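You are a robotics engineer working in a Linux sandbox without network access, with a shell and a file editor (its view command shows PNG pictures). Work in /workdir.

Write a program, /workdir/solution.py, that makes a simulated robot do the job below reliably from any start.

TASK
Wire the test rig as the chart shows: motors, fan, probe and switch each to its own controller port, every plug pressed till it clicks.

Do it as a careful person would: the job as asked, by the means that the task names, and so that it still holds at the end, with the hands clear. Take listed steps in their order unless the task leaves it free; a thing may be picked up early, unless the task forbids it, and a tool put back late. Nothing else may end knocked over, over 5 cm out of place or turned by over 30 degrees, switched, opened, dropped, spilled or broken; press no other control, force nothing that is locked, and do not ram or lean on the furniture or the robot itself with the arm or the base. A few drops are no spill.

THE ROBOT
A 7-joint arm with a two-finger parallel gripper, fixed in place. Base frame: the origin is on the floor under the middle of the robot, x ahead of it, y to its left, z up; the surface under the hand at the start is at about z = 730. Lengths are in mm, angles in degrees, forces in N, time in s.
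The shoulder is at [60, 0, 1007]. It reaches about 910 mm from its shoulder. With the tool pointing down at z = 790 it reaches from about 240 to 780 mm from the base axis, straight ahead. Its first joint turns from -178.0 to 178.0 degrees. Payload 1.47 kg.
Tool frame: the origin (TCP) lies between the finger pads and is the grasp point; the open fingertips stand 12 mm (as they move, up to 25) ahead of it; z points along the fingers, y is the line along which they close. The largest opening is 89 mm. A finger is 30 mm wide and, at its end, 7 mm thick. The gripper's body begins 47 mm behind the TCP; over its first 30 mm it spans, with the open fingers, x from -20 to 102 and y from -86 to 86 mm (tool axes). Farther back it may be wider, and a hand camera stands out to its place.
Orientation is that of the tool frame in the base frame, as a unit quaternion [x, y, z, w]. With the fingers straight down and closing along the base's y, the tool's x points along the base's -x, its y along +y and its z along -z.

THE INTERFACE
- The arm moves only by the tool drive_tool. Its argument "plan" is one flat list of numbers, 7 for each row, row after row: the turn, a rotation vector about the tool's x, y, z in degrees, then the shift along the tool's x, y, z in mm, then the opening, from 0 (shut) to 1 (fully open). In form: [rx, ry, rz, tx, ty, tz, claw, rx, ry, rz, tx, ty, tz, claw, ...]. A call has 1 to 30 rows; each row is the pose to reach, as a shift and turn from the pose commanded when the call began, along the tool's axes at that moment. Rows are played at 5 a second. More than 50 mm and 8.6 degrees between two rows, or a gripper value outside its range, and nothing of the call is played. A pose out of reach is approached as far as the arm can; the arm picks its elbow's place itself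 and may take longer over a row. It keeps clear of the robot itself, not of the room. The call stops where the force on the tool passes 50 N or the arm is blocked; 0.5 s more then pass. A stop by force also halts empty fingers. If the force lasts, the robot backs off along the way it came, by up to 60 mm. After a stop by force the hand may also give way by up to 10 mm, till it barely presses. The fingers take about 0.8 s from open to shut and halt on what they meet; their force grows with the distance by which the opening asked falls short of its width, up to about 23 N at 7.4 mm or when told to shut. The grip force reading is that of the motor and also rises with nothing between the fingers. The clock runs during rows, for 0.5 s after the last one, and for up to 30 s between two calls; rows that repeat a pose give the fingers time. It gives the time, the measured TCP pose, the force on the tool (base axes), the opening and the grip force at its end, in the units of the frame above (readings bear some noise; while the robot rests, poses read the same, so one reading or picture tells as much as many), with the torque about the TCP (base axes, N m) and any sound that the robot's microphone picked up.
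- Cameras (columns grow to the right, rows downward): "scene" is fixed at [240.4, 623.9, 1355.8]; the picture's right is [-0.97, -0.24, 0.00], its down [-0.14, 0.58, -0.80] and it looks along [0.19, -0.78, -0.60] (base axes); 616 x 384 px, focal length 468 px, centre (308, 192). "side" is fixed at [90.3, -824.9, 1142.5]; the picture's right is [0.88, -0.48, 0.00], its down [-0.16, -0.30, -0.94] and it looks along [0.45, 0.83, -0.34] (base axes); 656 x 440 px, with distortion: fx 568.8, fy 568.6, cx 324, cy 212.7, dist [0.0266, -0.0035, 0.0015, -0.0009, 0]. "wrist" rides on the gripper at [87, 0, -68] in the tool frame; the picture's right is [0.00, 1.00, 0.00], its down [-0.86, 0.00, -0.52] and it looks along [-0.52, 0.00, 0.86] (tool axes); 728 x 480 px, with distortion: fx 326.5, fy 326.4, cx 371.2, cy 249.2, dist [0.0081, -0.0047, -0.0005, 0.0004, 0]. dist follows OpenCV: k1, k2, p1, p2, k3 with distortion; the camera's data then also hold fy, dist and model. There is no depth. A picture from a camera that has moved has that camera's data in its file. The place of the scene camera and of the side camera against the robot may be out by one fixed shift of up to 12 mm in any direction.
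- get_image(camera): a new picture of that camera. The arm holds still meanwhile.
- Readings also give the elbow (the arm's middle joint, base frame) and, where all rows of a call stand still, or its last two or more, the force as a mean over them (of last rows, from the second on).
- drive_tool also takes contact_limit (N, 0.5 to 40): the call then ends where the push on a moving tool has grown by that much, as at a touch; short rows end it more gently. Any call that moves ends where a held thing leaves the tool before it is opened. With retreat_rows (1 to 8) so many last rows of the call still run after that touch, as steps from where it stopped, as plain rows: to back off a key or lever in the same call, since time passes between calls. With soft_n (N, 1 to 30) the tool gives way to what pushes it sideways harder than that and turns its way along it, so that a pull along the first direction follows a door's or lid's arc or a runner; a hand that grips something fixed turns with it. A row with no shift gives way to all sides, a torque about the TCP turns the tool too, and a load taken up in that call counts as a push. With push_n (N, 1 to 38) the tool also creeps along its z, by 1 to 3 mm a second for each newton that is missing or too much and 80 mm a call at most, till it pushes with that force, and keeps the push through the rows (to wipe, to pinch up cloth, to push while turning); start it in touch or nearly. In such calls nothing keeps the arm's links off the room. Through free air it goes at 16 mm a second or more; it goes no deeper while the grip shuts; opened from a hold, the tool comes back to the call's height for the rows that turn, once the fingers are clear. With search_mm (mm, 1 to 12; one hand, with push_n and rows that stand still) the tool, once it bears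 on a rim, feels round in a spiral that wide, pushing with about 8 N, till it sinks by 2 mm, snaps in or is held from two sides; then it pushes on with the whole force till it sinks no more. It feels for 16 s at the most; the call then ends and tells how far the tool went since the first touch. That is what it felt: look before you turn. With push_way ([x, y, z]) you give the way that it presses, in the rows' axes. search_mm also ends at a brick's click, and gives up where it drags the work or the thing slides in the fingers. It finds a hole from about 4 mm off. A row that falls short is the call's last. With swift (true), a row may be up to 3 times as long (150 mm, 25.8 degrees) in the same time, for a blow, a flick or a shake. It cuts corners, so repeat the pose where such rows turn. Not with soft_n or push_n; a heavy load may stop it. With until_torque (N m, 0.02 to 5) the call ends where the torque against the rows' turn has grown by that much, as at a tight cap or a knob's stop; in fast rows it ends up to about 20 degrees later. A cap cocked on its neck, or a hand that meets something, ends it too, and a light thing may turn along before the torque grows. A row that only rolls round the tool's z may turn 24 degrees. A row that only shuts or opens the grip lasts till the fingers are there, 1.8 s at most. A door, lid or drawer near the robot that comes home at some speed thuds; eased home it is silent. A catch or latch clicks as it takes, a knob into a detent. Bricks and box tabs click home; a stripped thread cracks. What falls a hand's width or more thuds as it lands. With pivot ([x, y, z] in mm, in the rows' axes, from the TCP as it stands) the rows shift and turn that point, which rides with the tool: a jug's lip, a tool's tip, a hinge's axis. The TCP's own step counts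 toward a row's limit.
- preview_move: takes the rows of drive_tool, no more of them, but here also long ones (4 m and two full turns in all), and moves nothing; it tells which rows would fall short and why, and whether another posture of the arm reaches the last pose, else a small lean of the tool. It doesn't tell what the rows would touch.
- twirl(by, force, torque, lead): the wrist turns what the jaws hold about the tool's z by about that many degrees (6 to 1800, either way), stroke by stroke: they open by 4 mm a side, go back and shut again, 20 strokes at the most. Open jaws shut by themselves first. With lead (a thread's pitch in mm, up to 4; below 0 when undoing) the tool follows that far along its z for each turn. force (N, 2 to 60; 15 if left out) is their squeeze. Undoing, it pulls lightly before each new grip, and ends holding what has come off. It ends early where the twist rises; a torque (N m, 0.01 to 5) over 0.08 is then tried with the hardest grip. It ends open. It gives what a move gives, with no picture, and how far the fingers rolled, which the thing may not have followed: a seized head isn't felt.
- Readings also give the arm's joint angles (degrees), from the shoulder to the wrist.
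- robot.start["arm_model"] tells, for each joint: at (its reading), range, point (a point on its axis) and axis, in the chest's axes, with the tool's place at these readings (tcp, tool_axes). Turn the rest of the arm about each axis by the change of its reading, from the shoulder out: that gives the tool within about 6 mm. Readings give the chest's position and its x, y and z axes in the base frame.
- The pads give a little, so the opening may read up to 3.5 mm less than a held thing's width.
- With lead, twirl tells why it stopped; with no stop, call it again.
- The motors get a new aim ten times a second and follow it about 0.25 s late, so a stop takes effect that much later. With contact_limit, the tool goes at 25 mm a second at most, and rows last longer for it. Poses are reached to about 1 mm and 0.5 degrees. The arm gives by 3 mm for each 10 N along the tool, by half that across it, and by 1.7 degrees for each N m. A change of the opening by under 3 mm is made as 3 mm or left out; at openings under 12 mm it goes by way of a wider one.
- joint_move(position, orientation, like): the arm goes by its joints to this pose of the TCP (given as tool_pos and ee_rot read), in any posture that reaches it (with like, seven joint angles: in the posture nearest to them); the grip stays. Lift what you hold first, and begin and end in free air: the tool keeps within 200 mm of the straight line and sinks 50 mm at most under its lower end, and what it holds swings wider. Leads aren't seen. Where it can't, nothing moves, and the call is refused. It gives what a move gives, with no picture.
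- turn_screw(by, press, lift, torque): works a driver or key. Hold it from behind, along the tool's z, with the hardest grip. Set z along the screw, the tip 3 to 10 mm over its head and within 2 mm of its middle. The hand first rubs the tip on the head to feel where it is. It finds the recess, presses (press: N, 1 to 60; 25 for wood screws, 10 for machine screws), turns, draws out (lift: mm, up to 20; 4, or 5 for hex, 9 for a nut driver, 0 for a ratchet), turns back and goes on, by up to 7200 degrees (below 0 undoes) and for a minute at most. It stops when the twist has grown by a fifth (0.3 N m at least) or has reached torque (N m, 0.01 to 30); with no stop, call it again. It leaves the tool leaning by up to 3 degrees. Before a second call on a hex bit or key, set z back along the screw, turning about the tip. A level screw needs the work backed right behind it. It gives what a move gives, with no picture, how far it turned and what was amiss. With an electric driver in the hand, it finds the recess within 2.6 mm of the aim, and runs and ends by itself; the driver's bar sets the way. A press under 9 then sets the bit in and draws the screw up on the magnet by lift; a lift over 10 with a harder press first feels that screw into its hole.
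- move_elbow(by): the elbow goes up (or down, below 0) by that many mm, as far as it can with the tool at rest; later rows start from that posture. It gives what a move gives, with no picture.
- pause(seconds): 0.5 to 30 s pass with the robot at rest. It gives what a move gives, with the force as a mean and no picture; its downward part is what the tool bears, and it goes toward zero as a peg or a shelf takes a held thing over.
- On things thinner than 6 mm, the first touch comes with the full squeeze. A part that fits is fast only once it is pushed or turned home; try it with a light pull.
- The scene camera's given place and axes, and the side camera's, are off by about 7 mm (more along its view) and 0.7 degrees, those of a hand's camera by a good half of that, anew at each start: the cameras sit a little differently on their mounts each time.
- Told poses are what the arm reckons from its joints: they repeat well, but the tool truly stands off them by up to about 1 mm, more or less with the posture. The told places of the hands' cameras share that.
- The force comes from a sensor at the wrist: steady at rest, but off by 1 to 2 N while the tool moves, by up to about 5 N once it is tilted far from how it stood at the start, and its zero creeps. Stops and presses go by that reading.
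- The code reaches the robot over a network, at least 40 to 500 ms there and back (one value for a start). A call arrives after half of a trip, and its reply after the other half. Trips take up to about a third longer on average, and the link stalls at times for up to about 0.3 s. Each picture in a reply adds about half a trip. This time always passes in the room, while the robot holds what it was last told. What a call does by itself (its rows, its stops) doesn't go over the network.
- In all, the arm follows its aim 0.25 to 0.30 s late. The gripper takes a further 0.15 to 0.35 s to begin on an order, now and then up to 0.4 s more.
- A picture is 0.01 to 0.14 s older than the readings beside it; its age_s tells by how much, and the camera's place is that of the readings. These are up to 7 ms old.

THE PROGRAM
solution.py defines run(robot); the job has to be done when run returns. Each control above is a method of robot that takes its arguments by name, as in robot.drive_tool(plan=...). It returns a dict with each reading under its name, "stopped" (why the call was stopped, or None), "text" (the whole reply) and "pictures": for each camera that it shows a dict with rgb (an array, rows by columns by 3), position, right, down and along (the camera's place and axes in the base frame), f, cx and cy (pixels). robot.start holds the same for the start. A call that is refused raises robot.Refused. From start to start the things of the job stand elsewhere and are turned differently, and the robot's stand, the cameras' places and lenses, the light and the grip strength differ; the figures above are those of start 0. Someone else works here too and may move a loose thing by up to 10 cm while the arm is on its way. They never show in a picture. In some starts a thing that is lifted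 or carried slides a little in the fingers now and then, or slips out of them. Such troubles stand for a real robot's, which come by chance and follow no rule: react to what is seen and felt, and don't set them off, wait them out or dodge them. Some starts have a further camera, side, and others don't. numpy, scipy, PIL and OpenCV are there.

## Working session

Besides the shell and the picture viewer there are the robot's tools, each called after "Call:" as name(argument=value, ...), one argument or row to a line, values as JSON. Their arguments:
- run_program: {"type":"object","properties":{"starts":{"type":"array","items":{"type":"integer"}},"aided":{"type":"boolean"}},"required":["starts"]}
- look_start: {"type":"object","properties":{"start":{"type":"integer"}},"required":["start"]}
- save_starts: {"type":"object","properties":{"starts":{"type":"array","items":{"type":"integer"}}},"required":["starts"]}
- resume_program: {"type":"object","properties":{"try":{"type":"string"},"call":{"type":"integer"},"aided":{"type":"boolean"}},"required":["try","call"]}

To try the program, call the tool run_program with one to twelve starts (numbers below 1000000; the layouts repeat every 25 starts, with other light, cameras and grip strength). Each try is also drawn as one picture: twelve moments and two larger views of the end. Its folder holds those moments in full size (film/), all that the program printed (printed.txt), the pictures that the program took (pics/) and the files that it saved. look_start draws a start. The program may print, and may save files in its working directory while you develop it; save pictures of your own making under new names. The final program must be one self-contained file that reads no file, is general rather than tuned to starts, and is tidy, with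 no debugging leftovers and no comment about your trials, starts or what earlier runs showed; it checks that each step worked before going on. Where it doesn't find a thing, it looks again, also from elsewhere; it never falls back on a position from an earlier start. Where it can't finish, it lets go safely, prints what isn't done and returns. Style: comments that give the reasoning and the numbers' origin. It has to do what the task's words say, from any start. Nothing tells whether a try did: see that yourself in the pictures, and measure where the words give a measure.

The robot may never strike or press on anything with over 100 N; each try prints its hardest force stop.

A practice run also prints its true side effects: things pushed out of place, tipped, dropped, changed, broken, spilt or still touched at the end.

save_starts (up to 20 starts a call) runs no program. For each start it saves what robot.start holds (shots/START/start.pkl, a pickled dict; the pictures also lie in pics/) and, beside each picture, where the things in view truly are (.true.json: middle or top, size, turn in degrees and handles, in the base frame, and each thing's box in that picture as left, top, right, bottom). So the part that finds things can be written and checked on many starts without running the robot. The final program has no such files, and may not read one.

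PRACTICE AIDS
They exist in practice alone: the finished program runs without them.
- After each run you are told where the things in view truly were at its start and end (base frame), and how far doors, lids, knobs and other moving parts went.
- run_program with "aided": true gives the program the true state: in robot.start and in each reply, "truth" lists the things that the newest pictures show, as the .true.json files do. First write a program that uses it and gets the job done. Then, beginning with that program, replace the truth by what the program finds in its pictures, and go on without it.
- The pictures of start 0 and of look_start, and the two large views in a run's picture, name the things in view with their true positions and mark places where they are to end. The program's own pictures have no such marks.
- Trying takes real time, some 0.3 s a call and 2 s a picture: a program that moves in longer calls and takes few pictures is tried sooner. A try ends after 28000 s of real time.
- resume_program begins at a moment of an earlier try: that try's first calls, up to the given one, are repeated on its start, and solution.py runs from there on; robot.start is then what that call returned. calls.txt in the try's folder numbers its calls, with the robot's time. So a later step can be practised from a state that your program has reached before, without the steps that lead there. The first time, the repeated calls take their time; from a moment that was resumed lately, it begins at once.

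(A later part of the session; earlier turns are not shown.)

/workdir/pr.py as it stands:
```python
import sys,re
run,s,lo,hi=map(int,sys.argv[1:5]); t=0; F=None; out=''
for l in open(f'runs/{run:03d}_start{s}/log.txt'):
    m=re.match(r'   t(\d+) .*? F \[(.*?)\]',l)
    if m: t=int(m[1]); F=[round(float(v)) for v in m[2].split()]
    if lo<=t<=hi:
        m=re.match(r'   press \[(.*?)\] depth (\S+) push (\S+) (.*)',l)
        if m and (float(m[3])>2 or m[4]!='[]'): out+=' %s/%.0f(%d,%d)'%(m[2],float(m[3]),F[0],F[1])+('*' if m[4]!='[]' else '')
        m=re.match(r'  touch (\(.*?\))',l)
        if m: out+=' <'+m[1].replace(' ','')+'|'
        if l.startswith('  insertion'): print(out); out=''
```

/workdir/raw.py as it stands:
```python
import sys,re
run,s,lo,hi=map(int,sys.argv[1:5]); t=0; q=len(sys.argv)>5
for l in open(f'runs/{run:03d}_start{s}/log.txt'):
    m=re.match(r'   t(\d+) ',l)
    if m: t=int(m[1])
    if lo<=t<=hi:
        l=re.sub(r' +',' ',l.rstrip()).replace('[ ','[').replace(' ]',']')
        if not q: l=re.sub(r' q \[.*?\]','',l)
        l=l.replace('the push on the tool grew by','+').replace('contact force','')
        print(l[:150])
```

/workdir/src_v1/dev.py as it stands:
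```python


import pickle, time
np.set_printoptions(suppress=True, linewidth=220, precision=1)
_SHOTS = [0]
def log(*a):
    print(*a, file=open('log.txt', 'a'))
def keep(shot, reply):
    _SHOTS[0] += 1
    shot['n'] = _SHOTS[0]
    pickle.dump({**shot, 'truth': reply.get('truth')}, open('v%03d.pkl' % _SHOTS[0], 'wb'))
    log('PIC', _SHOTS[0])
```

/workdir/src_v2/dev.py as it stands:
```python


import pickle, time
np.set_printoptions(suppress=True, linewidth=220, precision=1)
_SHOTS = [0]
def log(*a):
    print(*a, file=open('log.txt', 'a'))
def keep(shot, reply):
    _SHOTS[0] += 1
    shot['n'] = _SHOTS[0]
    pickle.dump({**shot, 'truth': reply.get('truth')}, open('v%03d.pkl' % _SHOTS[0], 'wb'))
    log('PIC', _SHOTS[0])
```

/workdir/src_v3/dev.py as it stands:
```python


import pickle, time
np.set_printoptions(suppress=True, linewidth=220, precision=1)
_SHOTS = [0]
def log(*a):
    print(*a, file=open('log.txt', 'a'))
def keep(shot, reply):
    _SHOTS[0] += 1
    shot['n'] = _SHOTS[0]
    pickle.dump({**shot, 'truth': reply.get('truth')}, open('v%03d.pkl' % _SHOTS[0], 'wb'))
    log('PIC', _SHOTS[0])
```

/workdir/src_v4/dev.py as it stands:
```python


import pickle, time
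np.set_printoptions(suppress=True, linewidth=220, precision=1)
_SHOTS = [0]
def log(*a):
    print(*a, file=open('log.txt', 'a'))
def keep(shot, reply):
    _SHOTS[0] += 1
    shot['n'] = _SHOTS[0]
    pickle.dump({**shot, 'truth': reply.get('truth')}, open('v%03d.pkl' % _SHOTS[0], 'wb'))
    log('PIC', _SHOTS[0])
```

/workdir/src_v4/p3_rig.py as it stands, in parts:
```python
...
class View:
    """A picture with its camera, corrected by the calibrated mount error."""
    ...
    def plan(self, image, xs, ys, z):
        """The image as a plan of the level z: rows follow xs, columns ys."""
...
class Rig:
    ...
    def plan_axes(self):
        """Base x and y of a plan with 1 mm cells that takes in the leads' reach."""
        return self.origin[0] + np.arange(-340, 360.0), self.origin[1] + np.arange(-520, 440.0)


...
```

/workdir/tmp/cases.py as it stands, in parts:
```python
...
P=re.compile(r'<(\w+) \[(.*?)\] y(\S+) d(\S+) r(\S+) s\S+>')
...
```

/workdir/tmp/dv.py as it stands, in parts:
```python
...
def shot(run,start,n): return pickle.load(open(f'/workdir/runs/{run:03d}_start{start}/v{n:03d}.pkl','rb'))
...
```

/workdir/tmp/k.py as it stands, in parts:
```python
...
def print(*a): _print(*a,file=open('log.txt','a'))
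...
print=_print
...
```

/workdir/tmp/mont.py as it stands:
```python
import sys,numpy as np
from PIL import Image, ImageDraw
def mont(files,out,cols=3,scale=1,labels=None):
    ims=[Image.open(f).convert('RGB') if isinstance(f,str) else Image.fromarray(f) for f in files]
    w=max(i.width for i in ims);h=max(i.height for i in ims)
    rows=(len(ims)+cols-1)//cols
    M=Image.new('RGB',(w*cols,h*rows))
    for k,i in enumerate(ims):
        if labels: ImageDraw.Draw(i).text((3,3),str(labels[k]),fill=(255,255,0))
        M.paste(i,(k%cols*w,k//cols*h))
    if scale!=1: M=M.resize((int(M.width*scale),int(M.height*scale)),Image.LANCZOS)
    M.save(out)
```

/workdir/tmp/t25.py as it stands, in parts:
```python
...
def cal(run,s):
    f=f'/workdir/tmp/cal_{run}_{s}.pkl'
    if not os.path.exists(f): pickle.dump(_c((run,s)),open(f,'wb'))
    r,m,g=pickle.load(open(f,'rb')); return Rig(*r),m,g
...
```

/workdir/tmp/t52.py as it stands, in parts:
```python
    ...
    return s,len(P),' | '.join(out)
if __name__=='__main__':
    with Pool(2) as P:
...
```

```bash
cd /workdir && python raw.py 23 28 590 634 | cut -c1-150; for a in "26 796 975" "31 601 710" "37 714 912"; do echo == $a; set -- $a; python - <<E
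import re
t=0;o=[]
for l in open('runs/023_start$1/log.txt'):
    m=re.match(r'   t(\d+) ',l)
    if m: t=int(m[1]); continue
    if $2<=t<=$3 and re.match(r' *(grip|band|touch|REGRIP|WIPE|refind|PIC )',l): o.append(l.strip())
print(' | '.join(o))
E
done
```

```text
 t591 [382.7 -213.3 816.7] F [-0.3 0. 0.7] op 29.9
 t593 [383.6 -213.3 773.7] F [-0.3 0.2 0.8] op 29.9
PIC 80
 refind <yellow [386.9 -233.3 734.3] y-79 d1 r1 s1.00> [-0.3 0.1 0.]
 t595 [383.1 -213.2 761.1] F [-0.4 0.1 0.8] op 29.9
 t597 [382.8 -213.5 755.] F [-0.4 0.3 1.4] op 29.9 stopped in row 7: the force on the tool changed by
 t598 [382.8 -213.6 755.] F [-0.4 0.2 1.4] op 29.9
 t600 [382.8 -213.6 755.1] F [-0.2 0.1 1.3] op 14.0
 grip early -0.6 high 0.0 gap 0.6 open 14.0
PIC 81
 band -0.3 0.98
 t602 [382.5 -212.8 800.4] F [-0.4 0. 0.8] op 14.0
 t604 [390.6 -202.4 814.3] F [-0.8 -0.2 0.4] op 14.0
 t606 [399.4 -187.6 826.6] F [-0.5 -0.4 0.7] op 14.0
 t607 [409. -172.3 836.1] F [-0.9 -0.7 0.4] op 14.0
 t609 [431.5 -135.8 861.3] F [-1.1 -0.6 0.2] op 14.0
 t610 [454.7 -99.7 872.6] F [-0.9 -0.4 0.6] op 14.0
 t612 [476.9 -63.5 873.2] F [-1. -0.7 0.6] op 14.0
 t614 [478.2 -64.2 843.3] F [-0.9 -0.3 1.] op 14.0
 t616 [476.4 -63. 810.7] F [-1. -0.3 -1.2] op 14.0
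PIC 82
 band -4.1 0.99
 t620 [476.3 -63.5 874.8] F [-0.7 -0.8 1.1] op 14.0
 t621 [477.2 -64. 873.3] F [-1. -0.3 0.7] op 14.0
 t622 [454.3 -99.6 873.5] F [-0.8 -0.8 0.5] op 14.0
 t624 [431.5 -135.8 860.8] F [-0.6 -0.6 0.6] op 14.0
 t625 [408.8 -171.9 836.9] F [-0.8 -0.4 0.3] op 14.0
 t627 [399.3 -188.2 825.3] F [-0.9 -0.3 0.5] op 14.0
 t629 [390.4 -202. 814.6] F [-0.3 -0.2 0.6] op 14.0
 t631 [382.9 -213.6 800.] F [-0.5 0. 0.7] op 14.0
 t634 [382.7 -213.3 755.8] F [-0.1 -0.1 0.9] op 14.0
TROUBLE the yellow plug did not go in
== 26 796 975
PIC 98 | PIC 99 | refind <black [397.9  58.2 733.7] y107 d0 r-0 s1.00> [-0.1  0.3 -0.1] | PIC 100 | refind <black [397.8  58.1 733.7] y107 d0 r1 s1.00> [-0.   0.1  0. ] | grip early -0.7 high 0.0 gap 0.6 open 14.1 | PIC 101 | band -0.3 0.98 | PIC 102 | band -0.4 0.96 | touch (0, 3.2) depth 0.5 push 6.5 | touch (0, 0) depth 0.9 push 6.6 | touch (-1.5, 0) depth 1.0 push 9.1 | touch (1.5, 0) depth 0.7 push 7.7 | touch (-3, 0) depth 1.3 push 7.4 | touch (0, 3.2) depth 2.1 push 5.8 | touch (0, 1.3) depth 2.1 push 5.1 | touch (0, -1.3) depth 2.0 push 6.7 | touch (3, 0) depth 2.0 push 8.6 | touch (-4.5, 0) depth 2.0 push 8.5 | touch (-1.5, 1.3) depth 3.3 push 6.1 | REGRIP | touch (0, 3.2) depth 6.0 push 6.5
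== 31 601 710
PIC 67 | PIC 68 | refind <red [416.6 302.6 734.1] y93 d1 r0 s1.00> [ 0.4 -0.3 -0.1] | PIC 69 | refind <red [416.4 302.7 734. ] y93 d1 r-0 s1.00> [ 0.1  0.1 -0. ] | grip early -0.4 high 0.0 gap 0.6 open 14.0 | PIC 70 | band 1.0 0.98 | PIC 71 | band -0.4 0.96 | touch (0, 3.2) depth 0.7 push 7.1 | touch (0, 0) depth 0.5 push 5.2 | touch (-1.5, 0) depth 1.4 push 6.3 | REGRIP | touch (0, 3.2) depth 4.3 push 5.8
== 37 714 912
PIC 94 | PIC 95 | refind <red [ 372.4 -199.3  733.4] y-102 d1 r-2 s1.00> [-1.2 -0.6  0.1] | PIC 96 | refind <red [ 372.7 -200.2  733.5] y-102 d2 r-3 s1.00> [0.8 0.4 0.1] | grip early -1.1 high 0.0 gap 0.6 open 14.0 | PIC 97 | band -0.3 0.98 | PIC 98 | band 1.2 0.98 | touch (0, 3.2) depth -0.1 push 7.2 | touch (0, 0) depth 0.2 push 6.2 | touch (-1.5, 0) depth 0.2 push 6.2 | touch (1.5, 0) depth 0.1 push 5.3 | touch (-3, 0) depth 1.0 push 5.1 | touch (0, 3.2) depth 2.0 push 5.9 | touch (0, 1.3) depth 1.9 push 5.6 | touch (0, -1.3) depth 1.4 push 6.2 | touch (3, 0) depth 1.9 push 5.4 | touch (-4.5, 0) depth 1.9 push 5.6 | touch (-1.5, 1.3) depth 2.1 push 7.1 | touch (-1.5, -1.3) depth 2.5 push 6.0 | touch (1.5, 1.3) depth 2.4 push 7.4 | touch (1.5, -1.3) depth 2.5 push 6.4 | touch (4.5, 0) depth 2.3 push 6.6 | touch (-6, 0) depth 2.0 push 6.4
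```

```bash
cd /workdir && cat tmp/sh.py tmp/dv.py; python pr.py 23 26 796 975; python pr.py 23 31 601 710; python pr.py 23 37 714 912; cd tmp; python sh.py 23 36:17 36:18 28:81 28:82 26:101 26:102 31:70 31:71 37:97 37:98
```

```text
import sys,pickle,cv2,numpy as np
from mont import mont
run=int(sys.argv[1]); L=[]
for a in sys.argv[2:]:
    s,n=map(int,a.split(':'))
    im=pickle.load(open(f'/workdir/runs/{run:03d}_start{s}/v{n:03d}.pkl','rb'))['rgb'].copy(); cv2.putText(im,a,(5,20),0,.7,(255,0,255),2); L.append(im)
mont(L,'/workdir/tmp/a.png',cols=2)
import glob,pickle,time,sys,os
exec(''.join(open(p).read() for p in sorted(glob.glob('/workdir/src/p[0-9]*.py'))))
from mont import *
np.set_printoptions(suppress=True,linewidth=200,precision=1)
def log(*a): pass
def shot(run,start,n): return pickle.load(open(f'/workdir/runs/{run:03d}_start{start}/v{n:03d}.pkl','rb'))
def calib(run,s):
    V=[View(shot(run,s,k)) for k in range(1,6)]; rig,m,e=calibrate(V,calibrate(V[:1],find_rig(V[0]))[0]); return rig,m,white_balance(V[0],rig)
 0.5/3(0,0) 0.5/6(-2,0) <(0,3.2)| 0.4/3(0,0) 0.7/5(-2,0) 0.9/7(-2,0) <(0,0)| 0.5/3(-1,0) 0.9/4(-2,0) 1.0/9(-6,-1) <(-1.5,0)| 0.7/4(2,1) 0.7/8(0,1) <(1.5,0)| 0.5/3(-2,0) 1.3/4(-4,1) 1.3/7(-5,0) <(-3,0)| 1.6/11(-6,-1) 2.7/12(-4,-1) 3.2/14(-4,-2) 3.4/15(-1,-2) 3.6/19(-2,-3) 4.0/21(1,-2) 4.1/24(2,-3) 4.2/25(4,-3) 4.9/28(4,-3) 2.0/3(-1,0) 2.1/6(-2,-1) <(0,3.2)| 1.2/3(-4,-1) 2.1/5(-6,0) <(0,1.3)| 1.9/3(0,0) 2.0/7(-2,-1) <(0,-1.3)| 2.1/5(-1,0) 2.0/9(-3,-1) <(3,0)| 1.8/5(-1,0) 2.0/8(-3,0) <(-4.5,0)| 2.0/3(-2,0) 3.0/4(-2,1) 3.3/6(-3,2) <(-1.5,1.3)| 3.2/10(-5,1) 5.1/12(-6,2) 5.6/15(-7,2) 5.7/16(-6,2) 6.3/20(-8,1) 6.6/22(-6,2) 6.7/24(-4,3) 7.2/26(-3,3) 7.2/28(-1,2) 6.1/5(-2,0) 6.0/6(-3,0) <(0,3.2)|
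 -1.7/2(0,1) 0.5/5(-2,0) 0.7/7(-3,0) <(0,3.2)| 0.5/5(-2,0) <(0,0)| -0.4/2(-3,0) 0.5/5(-4,0) 1.4/6(-4,0) <(-1.5,0)| 1.9/9(-5,0) 2.4/11(-4,0) 3.5/13(-4,0) 3.9/15(-3,0) 4.6/19(-4,-1) 6.2/19(-2,-2) 6.4/20(-1,-2) 6.4/23(1,-2) 6.5/27(2,-2) 9.9/14(-5,1) 10.1/20(-9,0) 4.4/4(0,0) 4.3/6(1,1) <(0,3.2)|
 0.0/4(2,0) -0.1/7(-1,0) <(0,3.2)| -0.5/3(0,-1) -0.2/5(-2,-1) 0.2/6(-3,-1) <(0,0)| 0.2/3(2,0) 0.2/6(1,0) <(-1.5,0)| 0.2/3(1,0) 0.1/5(0,0) <(1.5,0)| 1.0/5(-2,-1) <(-3,0)| 1.4/8(-5,-1) 1.7/10(-4,-1) 2.4/12(-5,-1) 2.6/13(-4,-1) 2.7/15(-3,-1) 3.0/17(-2,-1) 3.1/20(-1,-1) 3.3/22(1,-1) 3.7/24(2,-2) 4.0/25(3,-2) 4.3/27(4,-1) 2.1/2(1,-1) 2.0/6(0,0) <(0,3.2)| 1.7/2(2,-1) 1.9/6(0,-1) <(0,1.3)| 1.0/3(0,-4) 1.4/6(-1,-5) <(0,-1.3)| 1.9/5(0,0) <(3,0)| 1.9/2(1,-1) 1.9/6(0,0) <(-4.5,0)| 1.9/4(0,0) 2.0/5(-1,0) 2.1/7(0,-1) <(-1.5,1.3)| 0.9/3(-3,-2) 1.1/4(-1,-2) 2.1/5(-2,-3) 2.5/6(-2,-4) <(-1.5,-1.3)| 2.4/3(0,0) 2.4/5(0,0) 2.4/7(0,1) <(1.5,1.3)| 2.1/3(1,-1) 2.0/4(0,0) 2.5/6(0,0) <(1.5,-1.3)| 1.6/2(1,0) 1.8/4(0,-1) 2.3/7(0,0) <(4.5,0)| 1.9/2(2,-1) 2.0/4(2,-1) 2.0/6(1,0) <(-6,0)|
```

View /workdir/tmp/a.png

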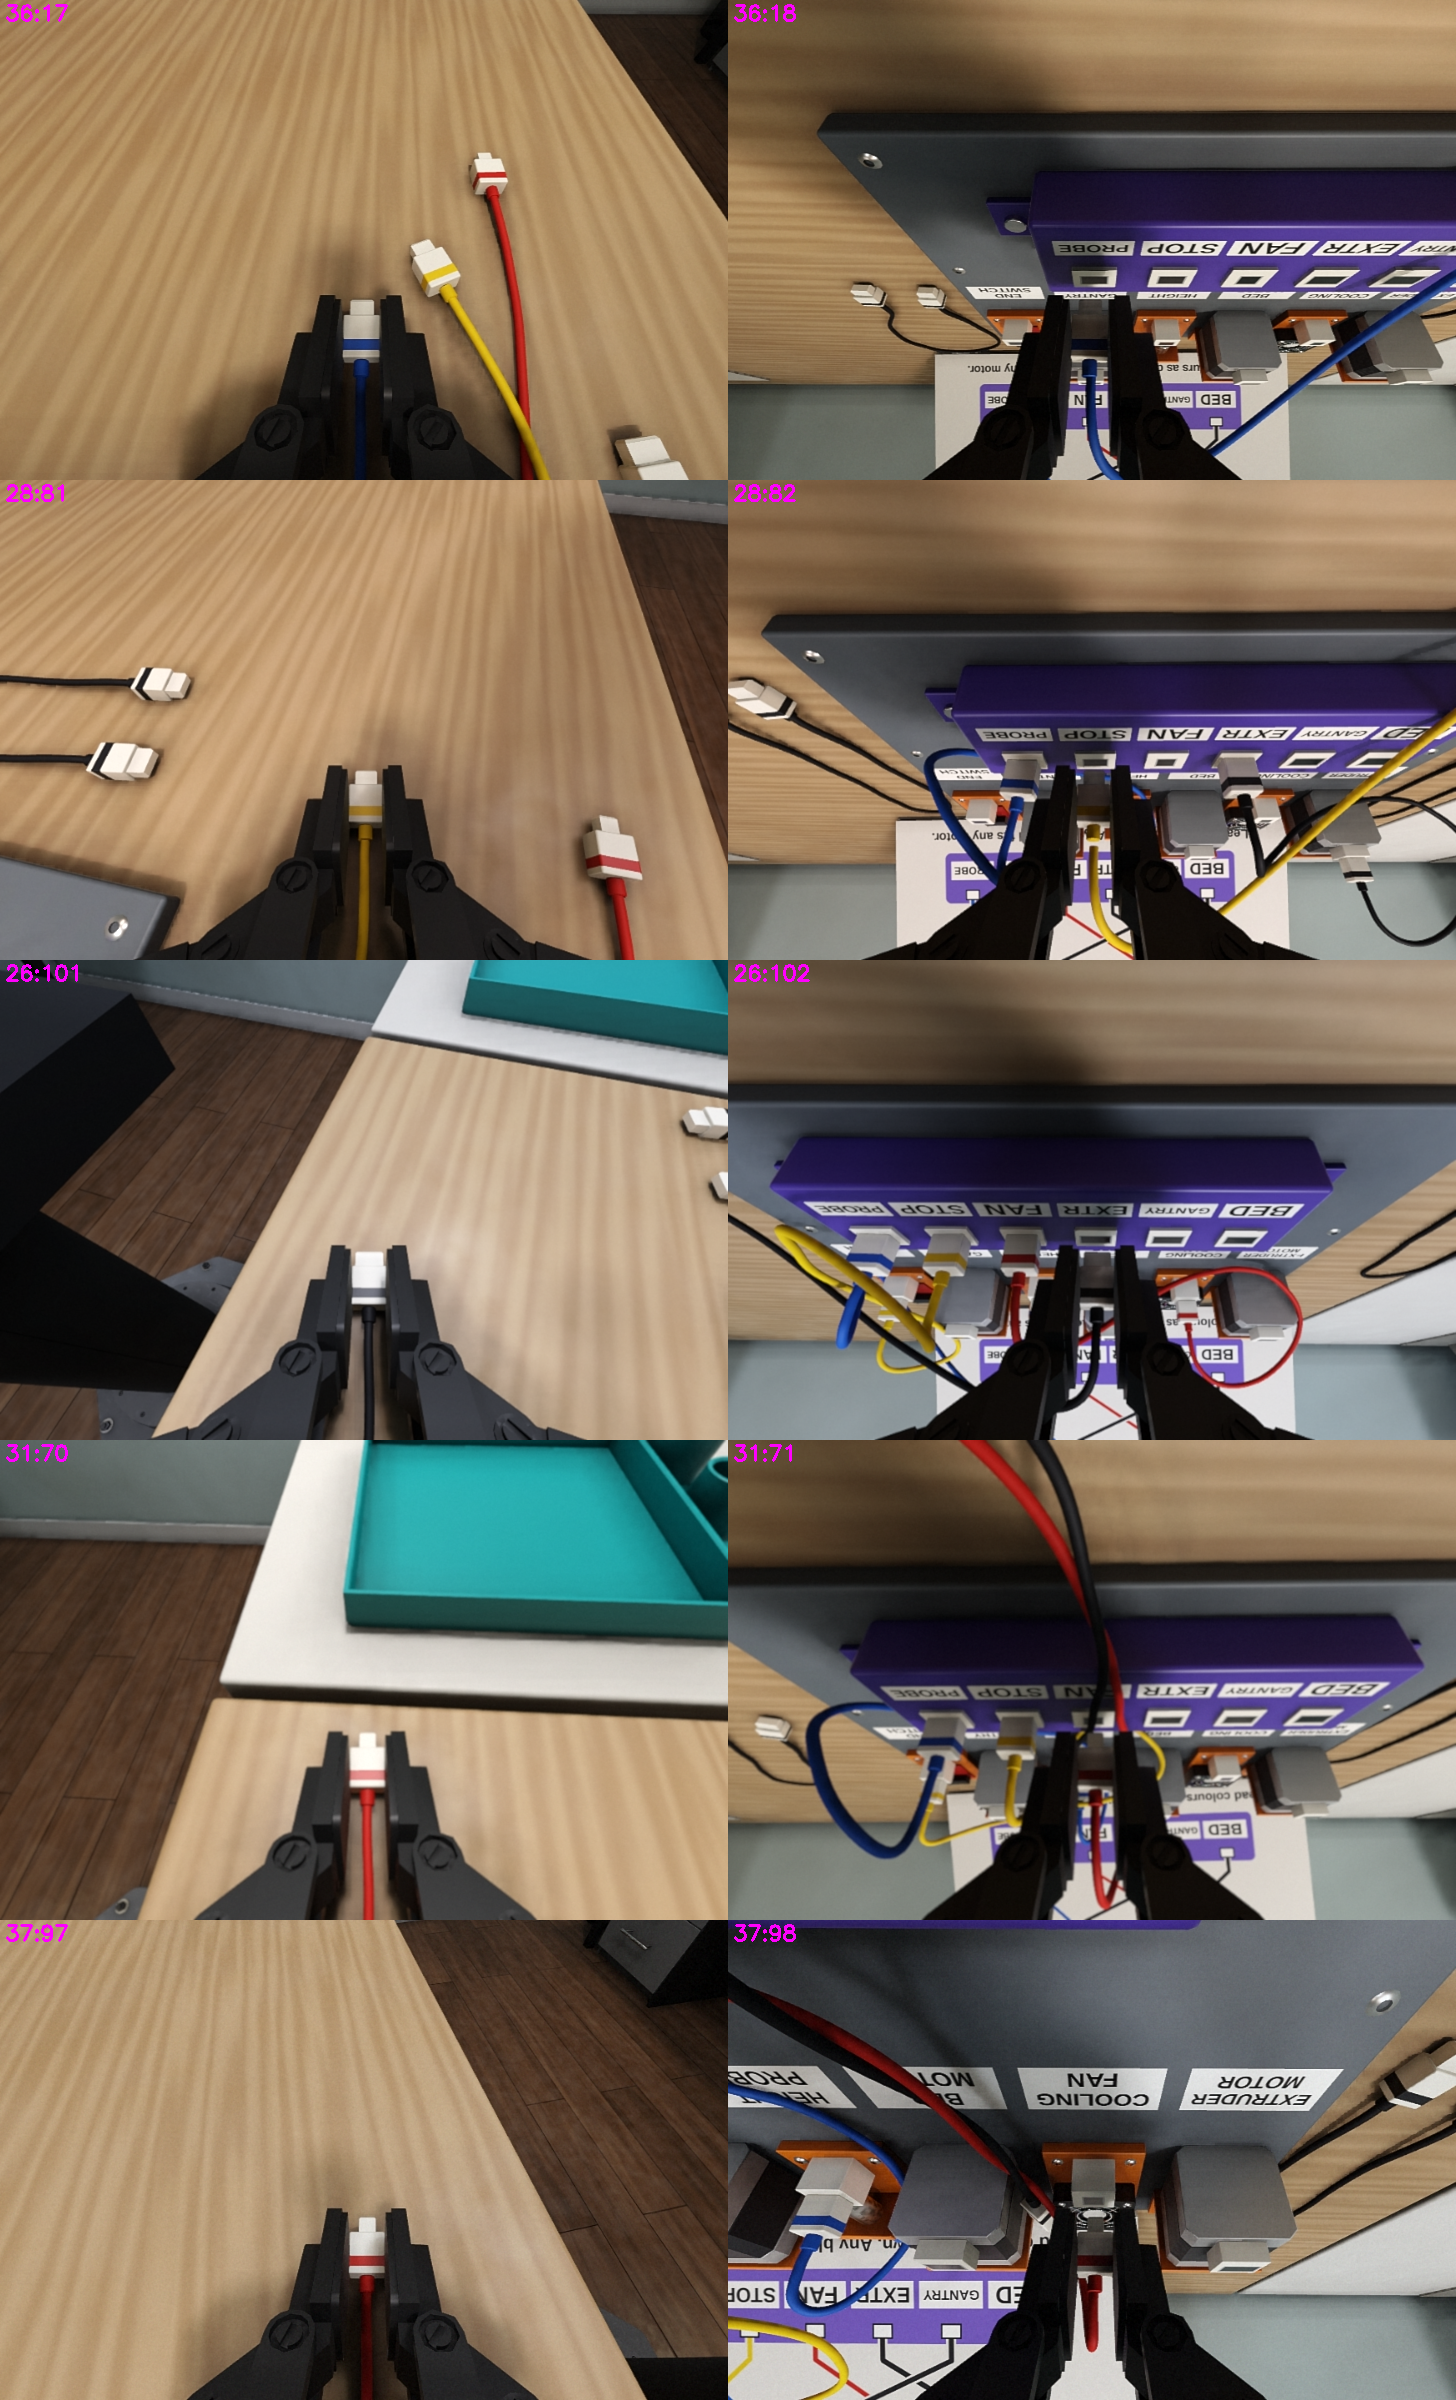

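```bash
cd /workdir/tmp && cat > pl.py <<'E'
# plan mosaics: pl.py RUN s:last[:n] ...
from cases import *
run=int(sys.argv[1])
def one(a):
    s,last,n=(list(map(int,a.split(':')))+[5])[:3]; rig,m,g=cal(run,s); xs,ys=rig.plan_axes()
    V=[View(shot(run,s,q),m,g) for q in range(last-n+1,last+1)]
    best=np.zeros((len(xs),len(ys),3),np.float32); W=np.zeros((len(xs),len(ys)))-1
    for v in V:
        pl,seen=v.plan(v.rgb,xs,ys,734); w=seen*1e5/(1+np.hypot(*(np.meshgrid(xs-v.position[0],ys-v.position[1],indexing='ij'))))-(~seen)
        best[w>W]=pl[w>W]; W=np.maximum(W,w)
    im=np.ascontiguousarray(best.clip(0,255).astype(np.uint8)[40:540,120:880][::-1,::-1]); cv2.putText(im,a,(5,20),0,.7,(255,0,255),2); return im
if __name__=='__main__':
    for s in {int(a.split(':')[0]) for a in sys.argv[2:]}: cal(run,s)
    with Pool(2) as P: mont(P.map(one,sys.argv[2:]),'a.png',cols=2)
E
grep -n "plan_axes" -A4 ../src/p3_rig.py | head; grep -h "over " ../runs/023_start31/log.txt ../runs/023_start37/log.txt | head -20;  python pl.py 23 31:64 37:74 37:91 27:11 27:35 27:47 36:113 36:126 && echo ok
```

```text
164:    def plan_axes(self):
165-        """Base x and y of a plan with 1 mm cells that takes in the leads' reach."""
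166-        return self.origin[0] + np.arange(-340, 360.0), self.origin[1] + np.arange(-520, 440.0)
167-
168-
   over blue [0. 0. 0. 0.]
   over yellow [0. 0. 0. 0.]
   over red [0. 0. 0. 0.]
   over black [ 0.   0.1 11.8  1.2]
   over blue [0. 0. 0. 0.]
   over yellow [0. 0. 0. 0.]
   over red [0.5 0.  0.  0. ]
   over black [0.  6.3 0.  0. ]
   over black [0. 0. 0. 0.]
   over black [0. 0. 0. 0.]
ok
```

View /workdir/tmp/a.png

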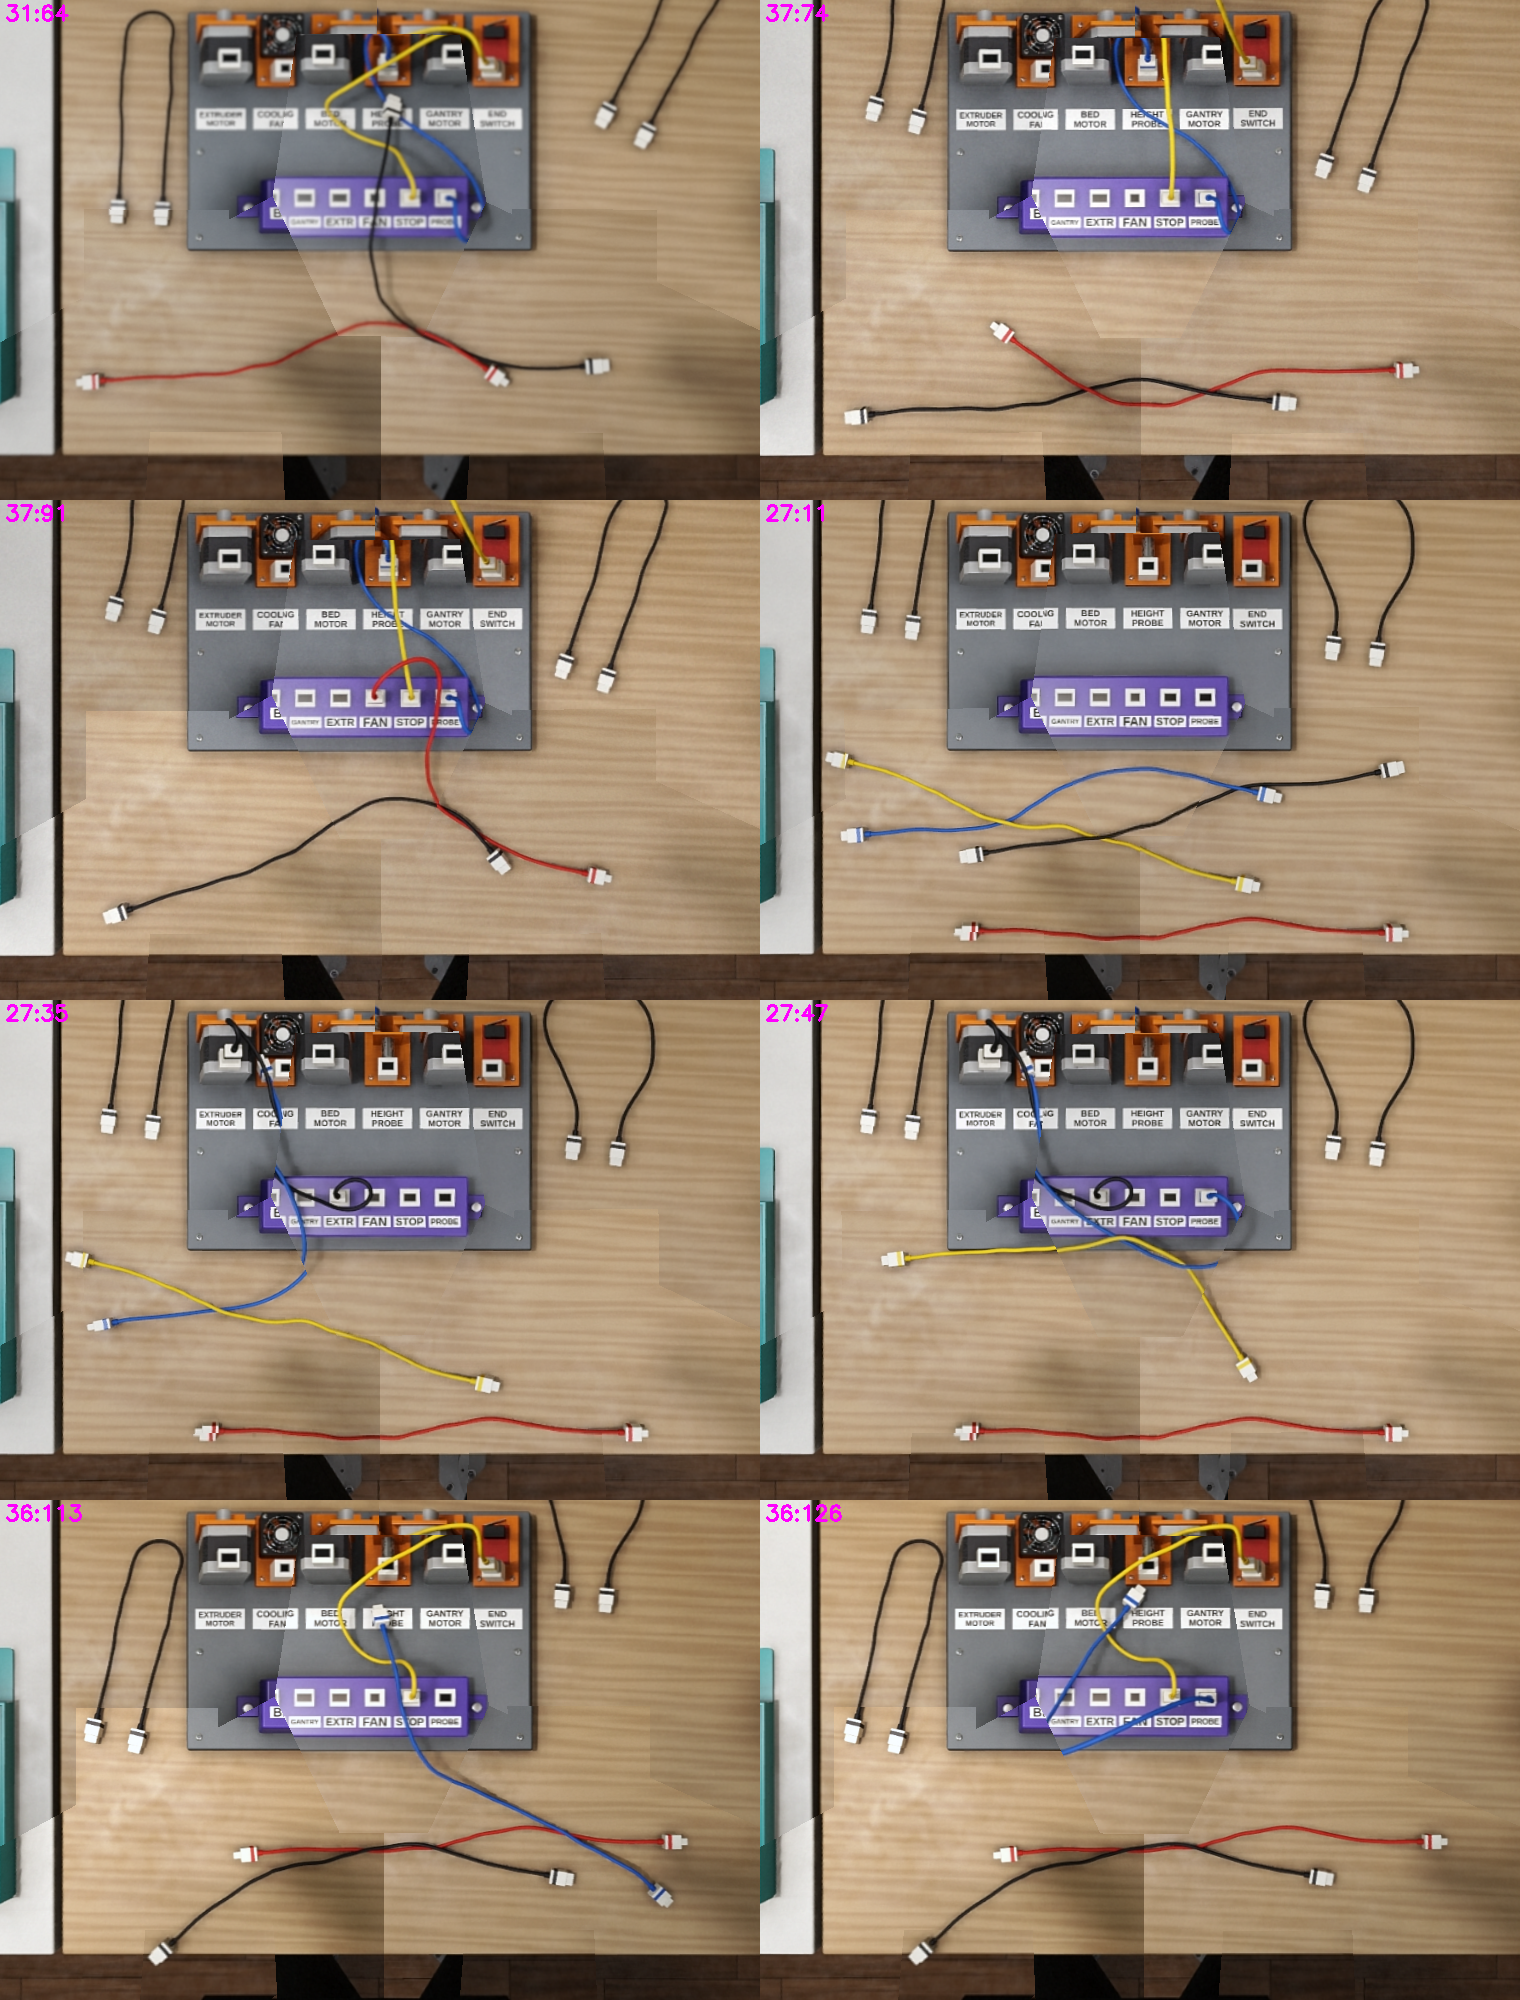

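```bash
cd /workdir && for a in "29 398 411" "34 440 449" "35 340 348" "35 690 698" "35 763 771" "37 56 63"; do echo == $a; python raw.py 23 $a | grep -v PIC | tail -5 | head -4| cut -c1-130; done; grep -h "grip early" runs/023_start*/log.txt | awk '{print $3}' | sort -n | uniq -c | tr '\n' ' '; echo; grep -h "grip early" runs/023_start*/log.txt | grep -v "high 0.0" | cut -c14- | tr '\n' '|'; cd tmp; python sh.py 23 29:45 34:58 35:45 35:84 35:94 37:16
```

```text
== 29 398 411
 t406 [400. -120.6 773.9] F [0.4 -2.1 -0.3] op 30.0
 refind <yellow [399.4 -141.8 734.3] y-94 d1 r-0 s1.00> [0.1 0.2 0.1]
 t408 [400.6 -122.1 761.6] F [-0.2 -2.2 -0.1] op 30.0
 t410 [400.6 -122.3 757.9] F [0. -2.1 1.6] op 30.0 stopped in row 5: the force on the tool changed by
== 34 440 449
 t444 [474.5 -190.6 773.1] F [0.9 0.6 -1.7] op 30.0
 refind <yellow [474.9 -210.7 734.6] y-90 d2 r-0 s1.00> [0. -0. -0.]
 t446 [475. -189.7 761.3] F [0.9 0.2 -1.6] op 30.0
 t448 [475. -189.5 757.5] F [1.1 0.9 -0.6] op 30.0 stopped in row 6: the force on the tool changed by
== 35 340 348
 t344 [436.8 -92.6 773.2] F [0.2 0. -0.4] op 30.0
 refind <yellow [438.9 -113.2 735.] y-84 d2 r1 s1.00> [0.1 -0.3 0.1]
 t345 [437.3 -92.1 761.9] F [0.3 0.3 0.] op 30.0
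 t347 [437. -92.8 757.2] F [-0.2 0.4 1.9] op 30.0 stopped in row 5: the force on the tool changed by
== 35 690 698
 t694 [382.7 205.7 774.2] F [0.2 -0.2 0.4] op 30.0
 refind <red [378.2 225.9 734.1] y100 d1 r-2 s1.00> [0.1 0.3 -0.1]
 t695 [381.8 205.4 761.6] F [-0.1 -0.4 0.] op 30.0
 t697 [382. 205.5 757.2] F [0.4 -0.5 1.3] op 30.0 stopped in row 5: the force on the tool changed by
== 35 763 771
 t766 [416.9 230.5 772.9] F [-0.1 -0.7 -0.2] op 30.0
 refind <red [418.2 251.3 735.1] y87 d2 r-1 s1.00> [-0.1 0. 0.1]
 t768 [417.8 230.6 761.9] F [0.7 -0.6 0.1] op 30.0
 t770 [417.5 230.8 757.2] F [0.3 -1. 1.7] op 30.0 stopped in row 5: the force on the tool changed by
== 37 56 63
 t59 [458.5 -159.1 773.5] F [-1.7 -1.4 3.] op 29.9
 refind <blue [458.4 -180.5 734.4] y-92 d3 r1 s1.00> [0.5 0.2 -0.1]
 t61 [459.1 -160.3 762.2] F [-1.8 -1.6 2.9] op 29.9
 t62 [459.5 -160.8 757.7] F [-2.1 -1.1 4.1] op 29.9 stopped in row 6: the force on the tool changed by
      1 -1.5       4 -1.3       1 -1.2       5 -1.1       8 -1.0      16 -0.9      22 -0.8      30 -0.7      27 -0.6      24 -0.5      17 -0.4      11 -0.3       3 -0.2       2 0.2       2 0.4       1 0.5 
-0.6 high 2.9 gap 2.8 open 14.1|-0.6 high 2.9 gap 1.7 open 14.1|-0.7 high 2.9 gap 3.1 open 14.1|-0.7 high 2.9 gap 2.7 open 14.1|-0.6 high 2.9 gap 2.4 open 14.1|-1.1 high 4.7 gap 4.9 open 14.1|-0.5 high 4.7 gap 4.0 open 14.1|-0.5 high 4.7 gap 3.8 open 14.1|-0.8 high 3.9 gap 1.7 open 14.1|-0.8 high 3.9 gap 3.4 open 14.1|-0.9 high 2.7 gap 2.1 open 14.1|-0.4 high 2.7 gap 2.6 open 14.1|-0.8 high 2.3 gap 2.9 open 10.1|-0.6 high 2.3 gap 2.6 open 10.1|-0.7 high 2.5 gap 2.5 open 14.0|-0.4 high 2.5 gap 2.6 open 14.0|-0.7 high 4.2 gap 4.1 open 14.0|-0.4 high 4.2 gap 2.4 open 14.0|-0.4 high 4.2 gap 4.1 open 14.0|-0.7 high 1.5 gap 1.8 open 14.0|-0.5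 high 1.5 gap 0.6 open 14.5|-0.5 high 1.5 gap 0.6 open 14.5|-0.7 high 3.7 gap 3.5 open 17.0|-0.9 high 3.7 gap 3.6 open 17.0|-0.4 high 1.9 gap 1.3 open 17.0|-0.4 high 1.9 gap 1.2 open 17.0|-0.6 high 3.4 gap 4.1 open 14.0|-0.2 high 3.4 gap 3.7 open 14.0|-0.6 high 1.8 gap 1.6 open 14.0|-0.9 high 3.8 gap 3.6 open 9.9|-0.6 high 1.6 gap 1.6 open 13.9|-0.4 high 1.6 gap 1.8 open 13.9|0.2 high 3.3 gap 4.0 open 14.0|0.5 high 3.3 gap 3.3 open 14.0|-1.0 high 3.7 gap 3.2 open 14.0|-1.0 high 5.1 gap 5.3 open 10.4|-0.8 high 5.1 gap 4.9 open 9.9|
```

View /workdir/tmp/a.png

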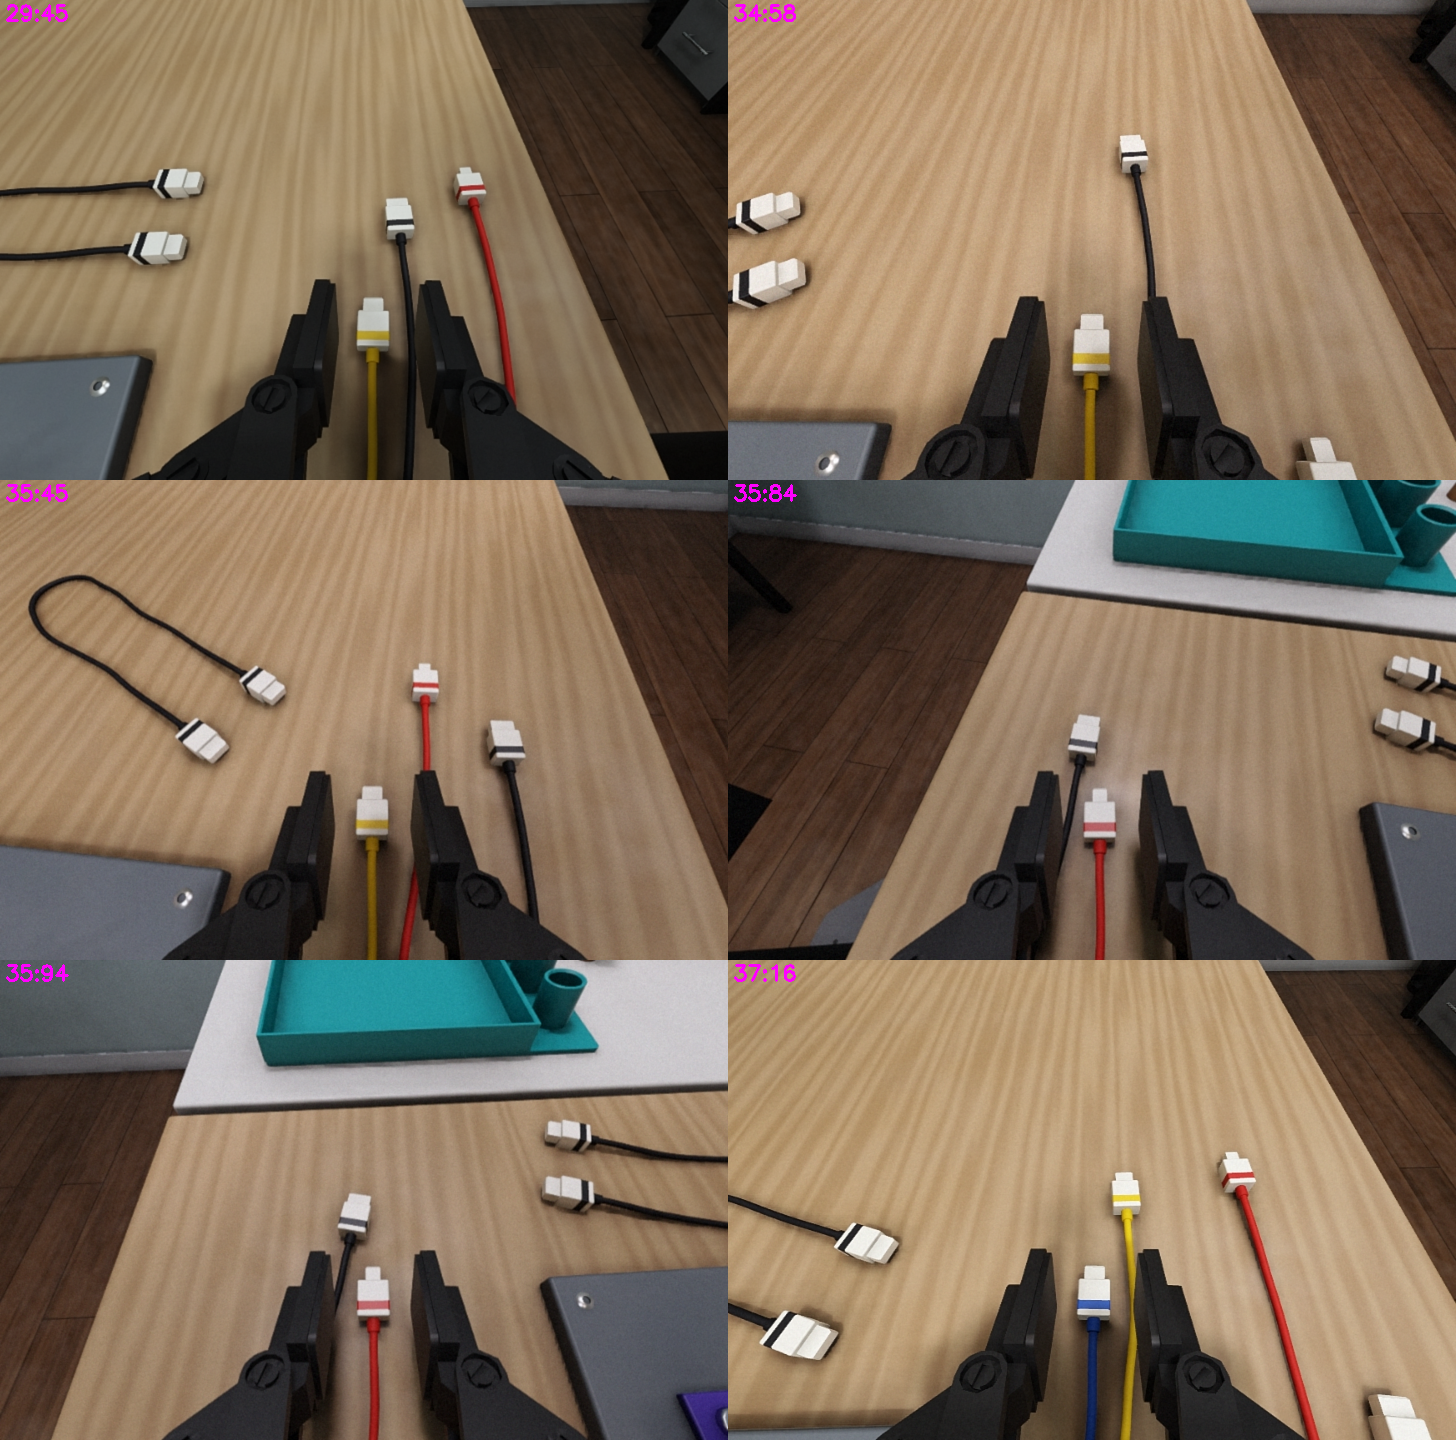

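```bash
cd /workdir && cat build.py; ls *.py exp* 2>/dev/null; grep -n "" runs/023_start36/calls.txt | sed -n '44,70p' | cut -c1-110; grep "^rig" runs/023_start36/log.txt; grep -l arm_model *.py
```

```text
import sys,re,glob
# usage: build.py final | build.py [extra.py ...]
parts=sorted(glob.glob('/workdir/src/p[0-9]*.py'))
src=[open(p).read() for p in parts]
if sys.argv[1:]==['final']:
    s=''.join(l for l in ''.join(src).splitlines(True) if not l.rstrip().endswith('#dev'))
else:
    s=src[0]+open('/workdir/src/dev.py').read()+''.join(src[1:])+''.join('\n\n'+open(f).read() for f in sys.argv[1:])
open('/workdir/solution.py','w').write(s)
compile(s,'solution.py','exec');print(len(s.splitlines()),'lines')
build.py
e1.py
e10.py
e11.py
e2.py
e3.py
e4.py
e5.py
e6.py
e7.py
e8.py
e9.py
ed.py
ev.py
kin.py
lib0.py
pr.py
raw.py
solution.py
x.py
44:44 82.7 s joint_move
45:45 84.6 s joint_move
46:46 86.5 s joint_move
47:47 88.9 s joint_move
48:48 91.0 s drive_tool
49:49 93.3 s drive_tool
50:50 93.6 s get_image
51:51 97.2 s drive_tool
52:52 98.8 s joint_move
53:53 100.8 s joint_move
54:54 102.5 s joint_move
55:55 104.1 s joint_move
56:56 106.2 s joint_move
57:57 108.3 s joint_move
58:58 111.0 s drive_tool
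59:59 113.0 s drive_tool
60:60 118.0 s drive_tool
61:61 120.2 s drive_tool
62:62 123.7 s joint_move
63:63 124.0 s get_image
64:64 125.9 s joint_move
65:65 126.2 s get_image
66:66 128.1 s joint_move
67:67 128.4 s get_image
68:68 131.9 s drive_tool
69:69 134.7 s joint_move
70:70 135.0 s get_image
rig [498.6  35.  730. ] 0.02303803516320916 [ 4.3 -1.7  5.7 -0.1 -0.  -0. ] 0.15732813319081582
e6.py
kin.py
solution.py
```

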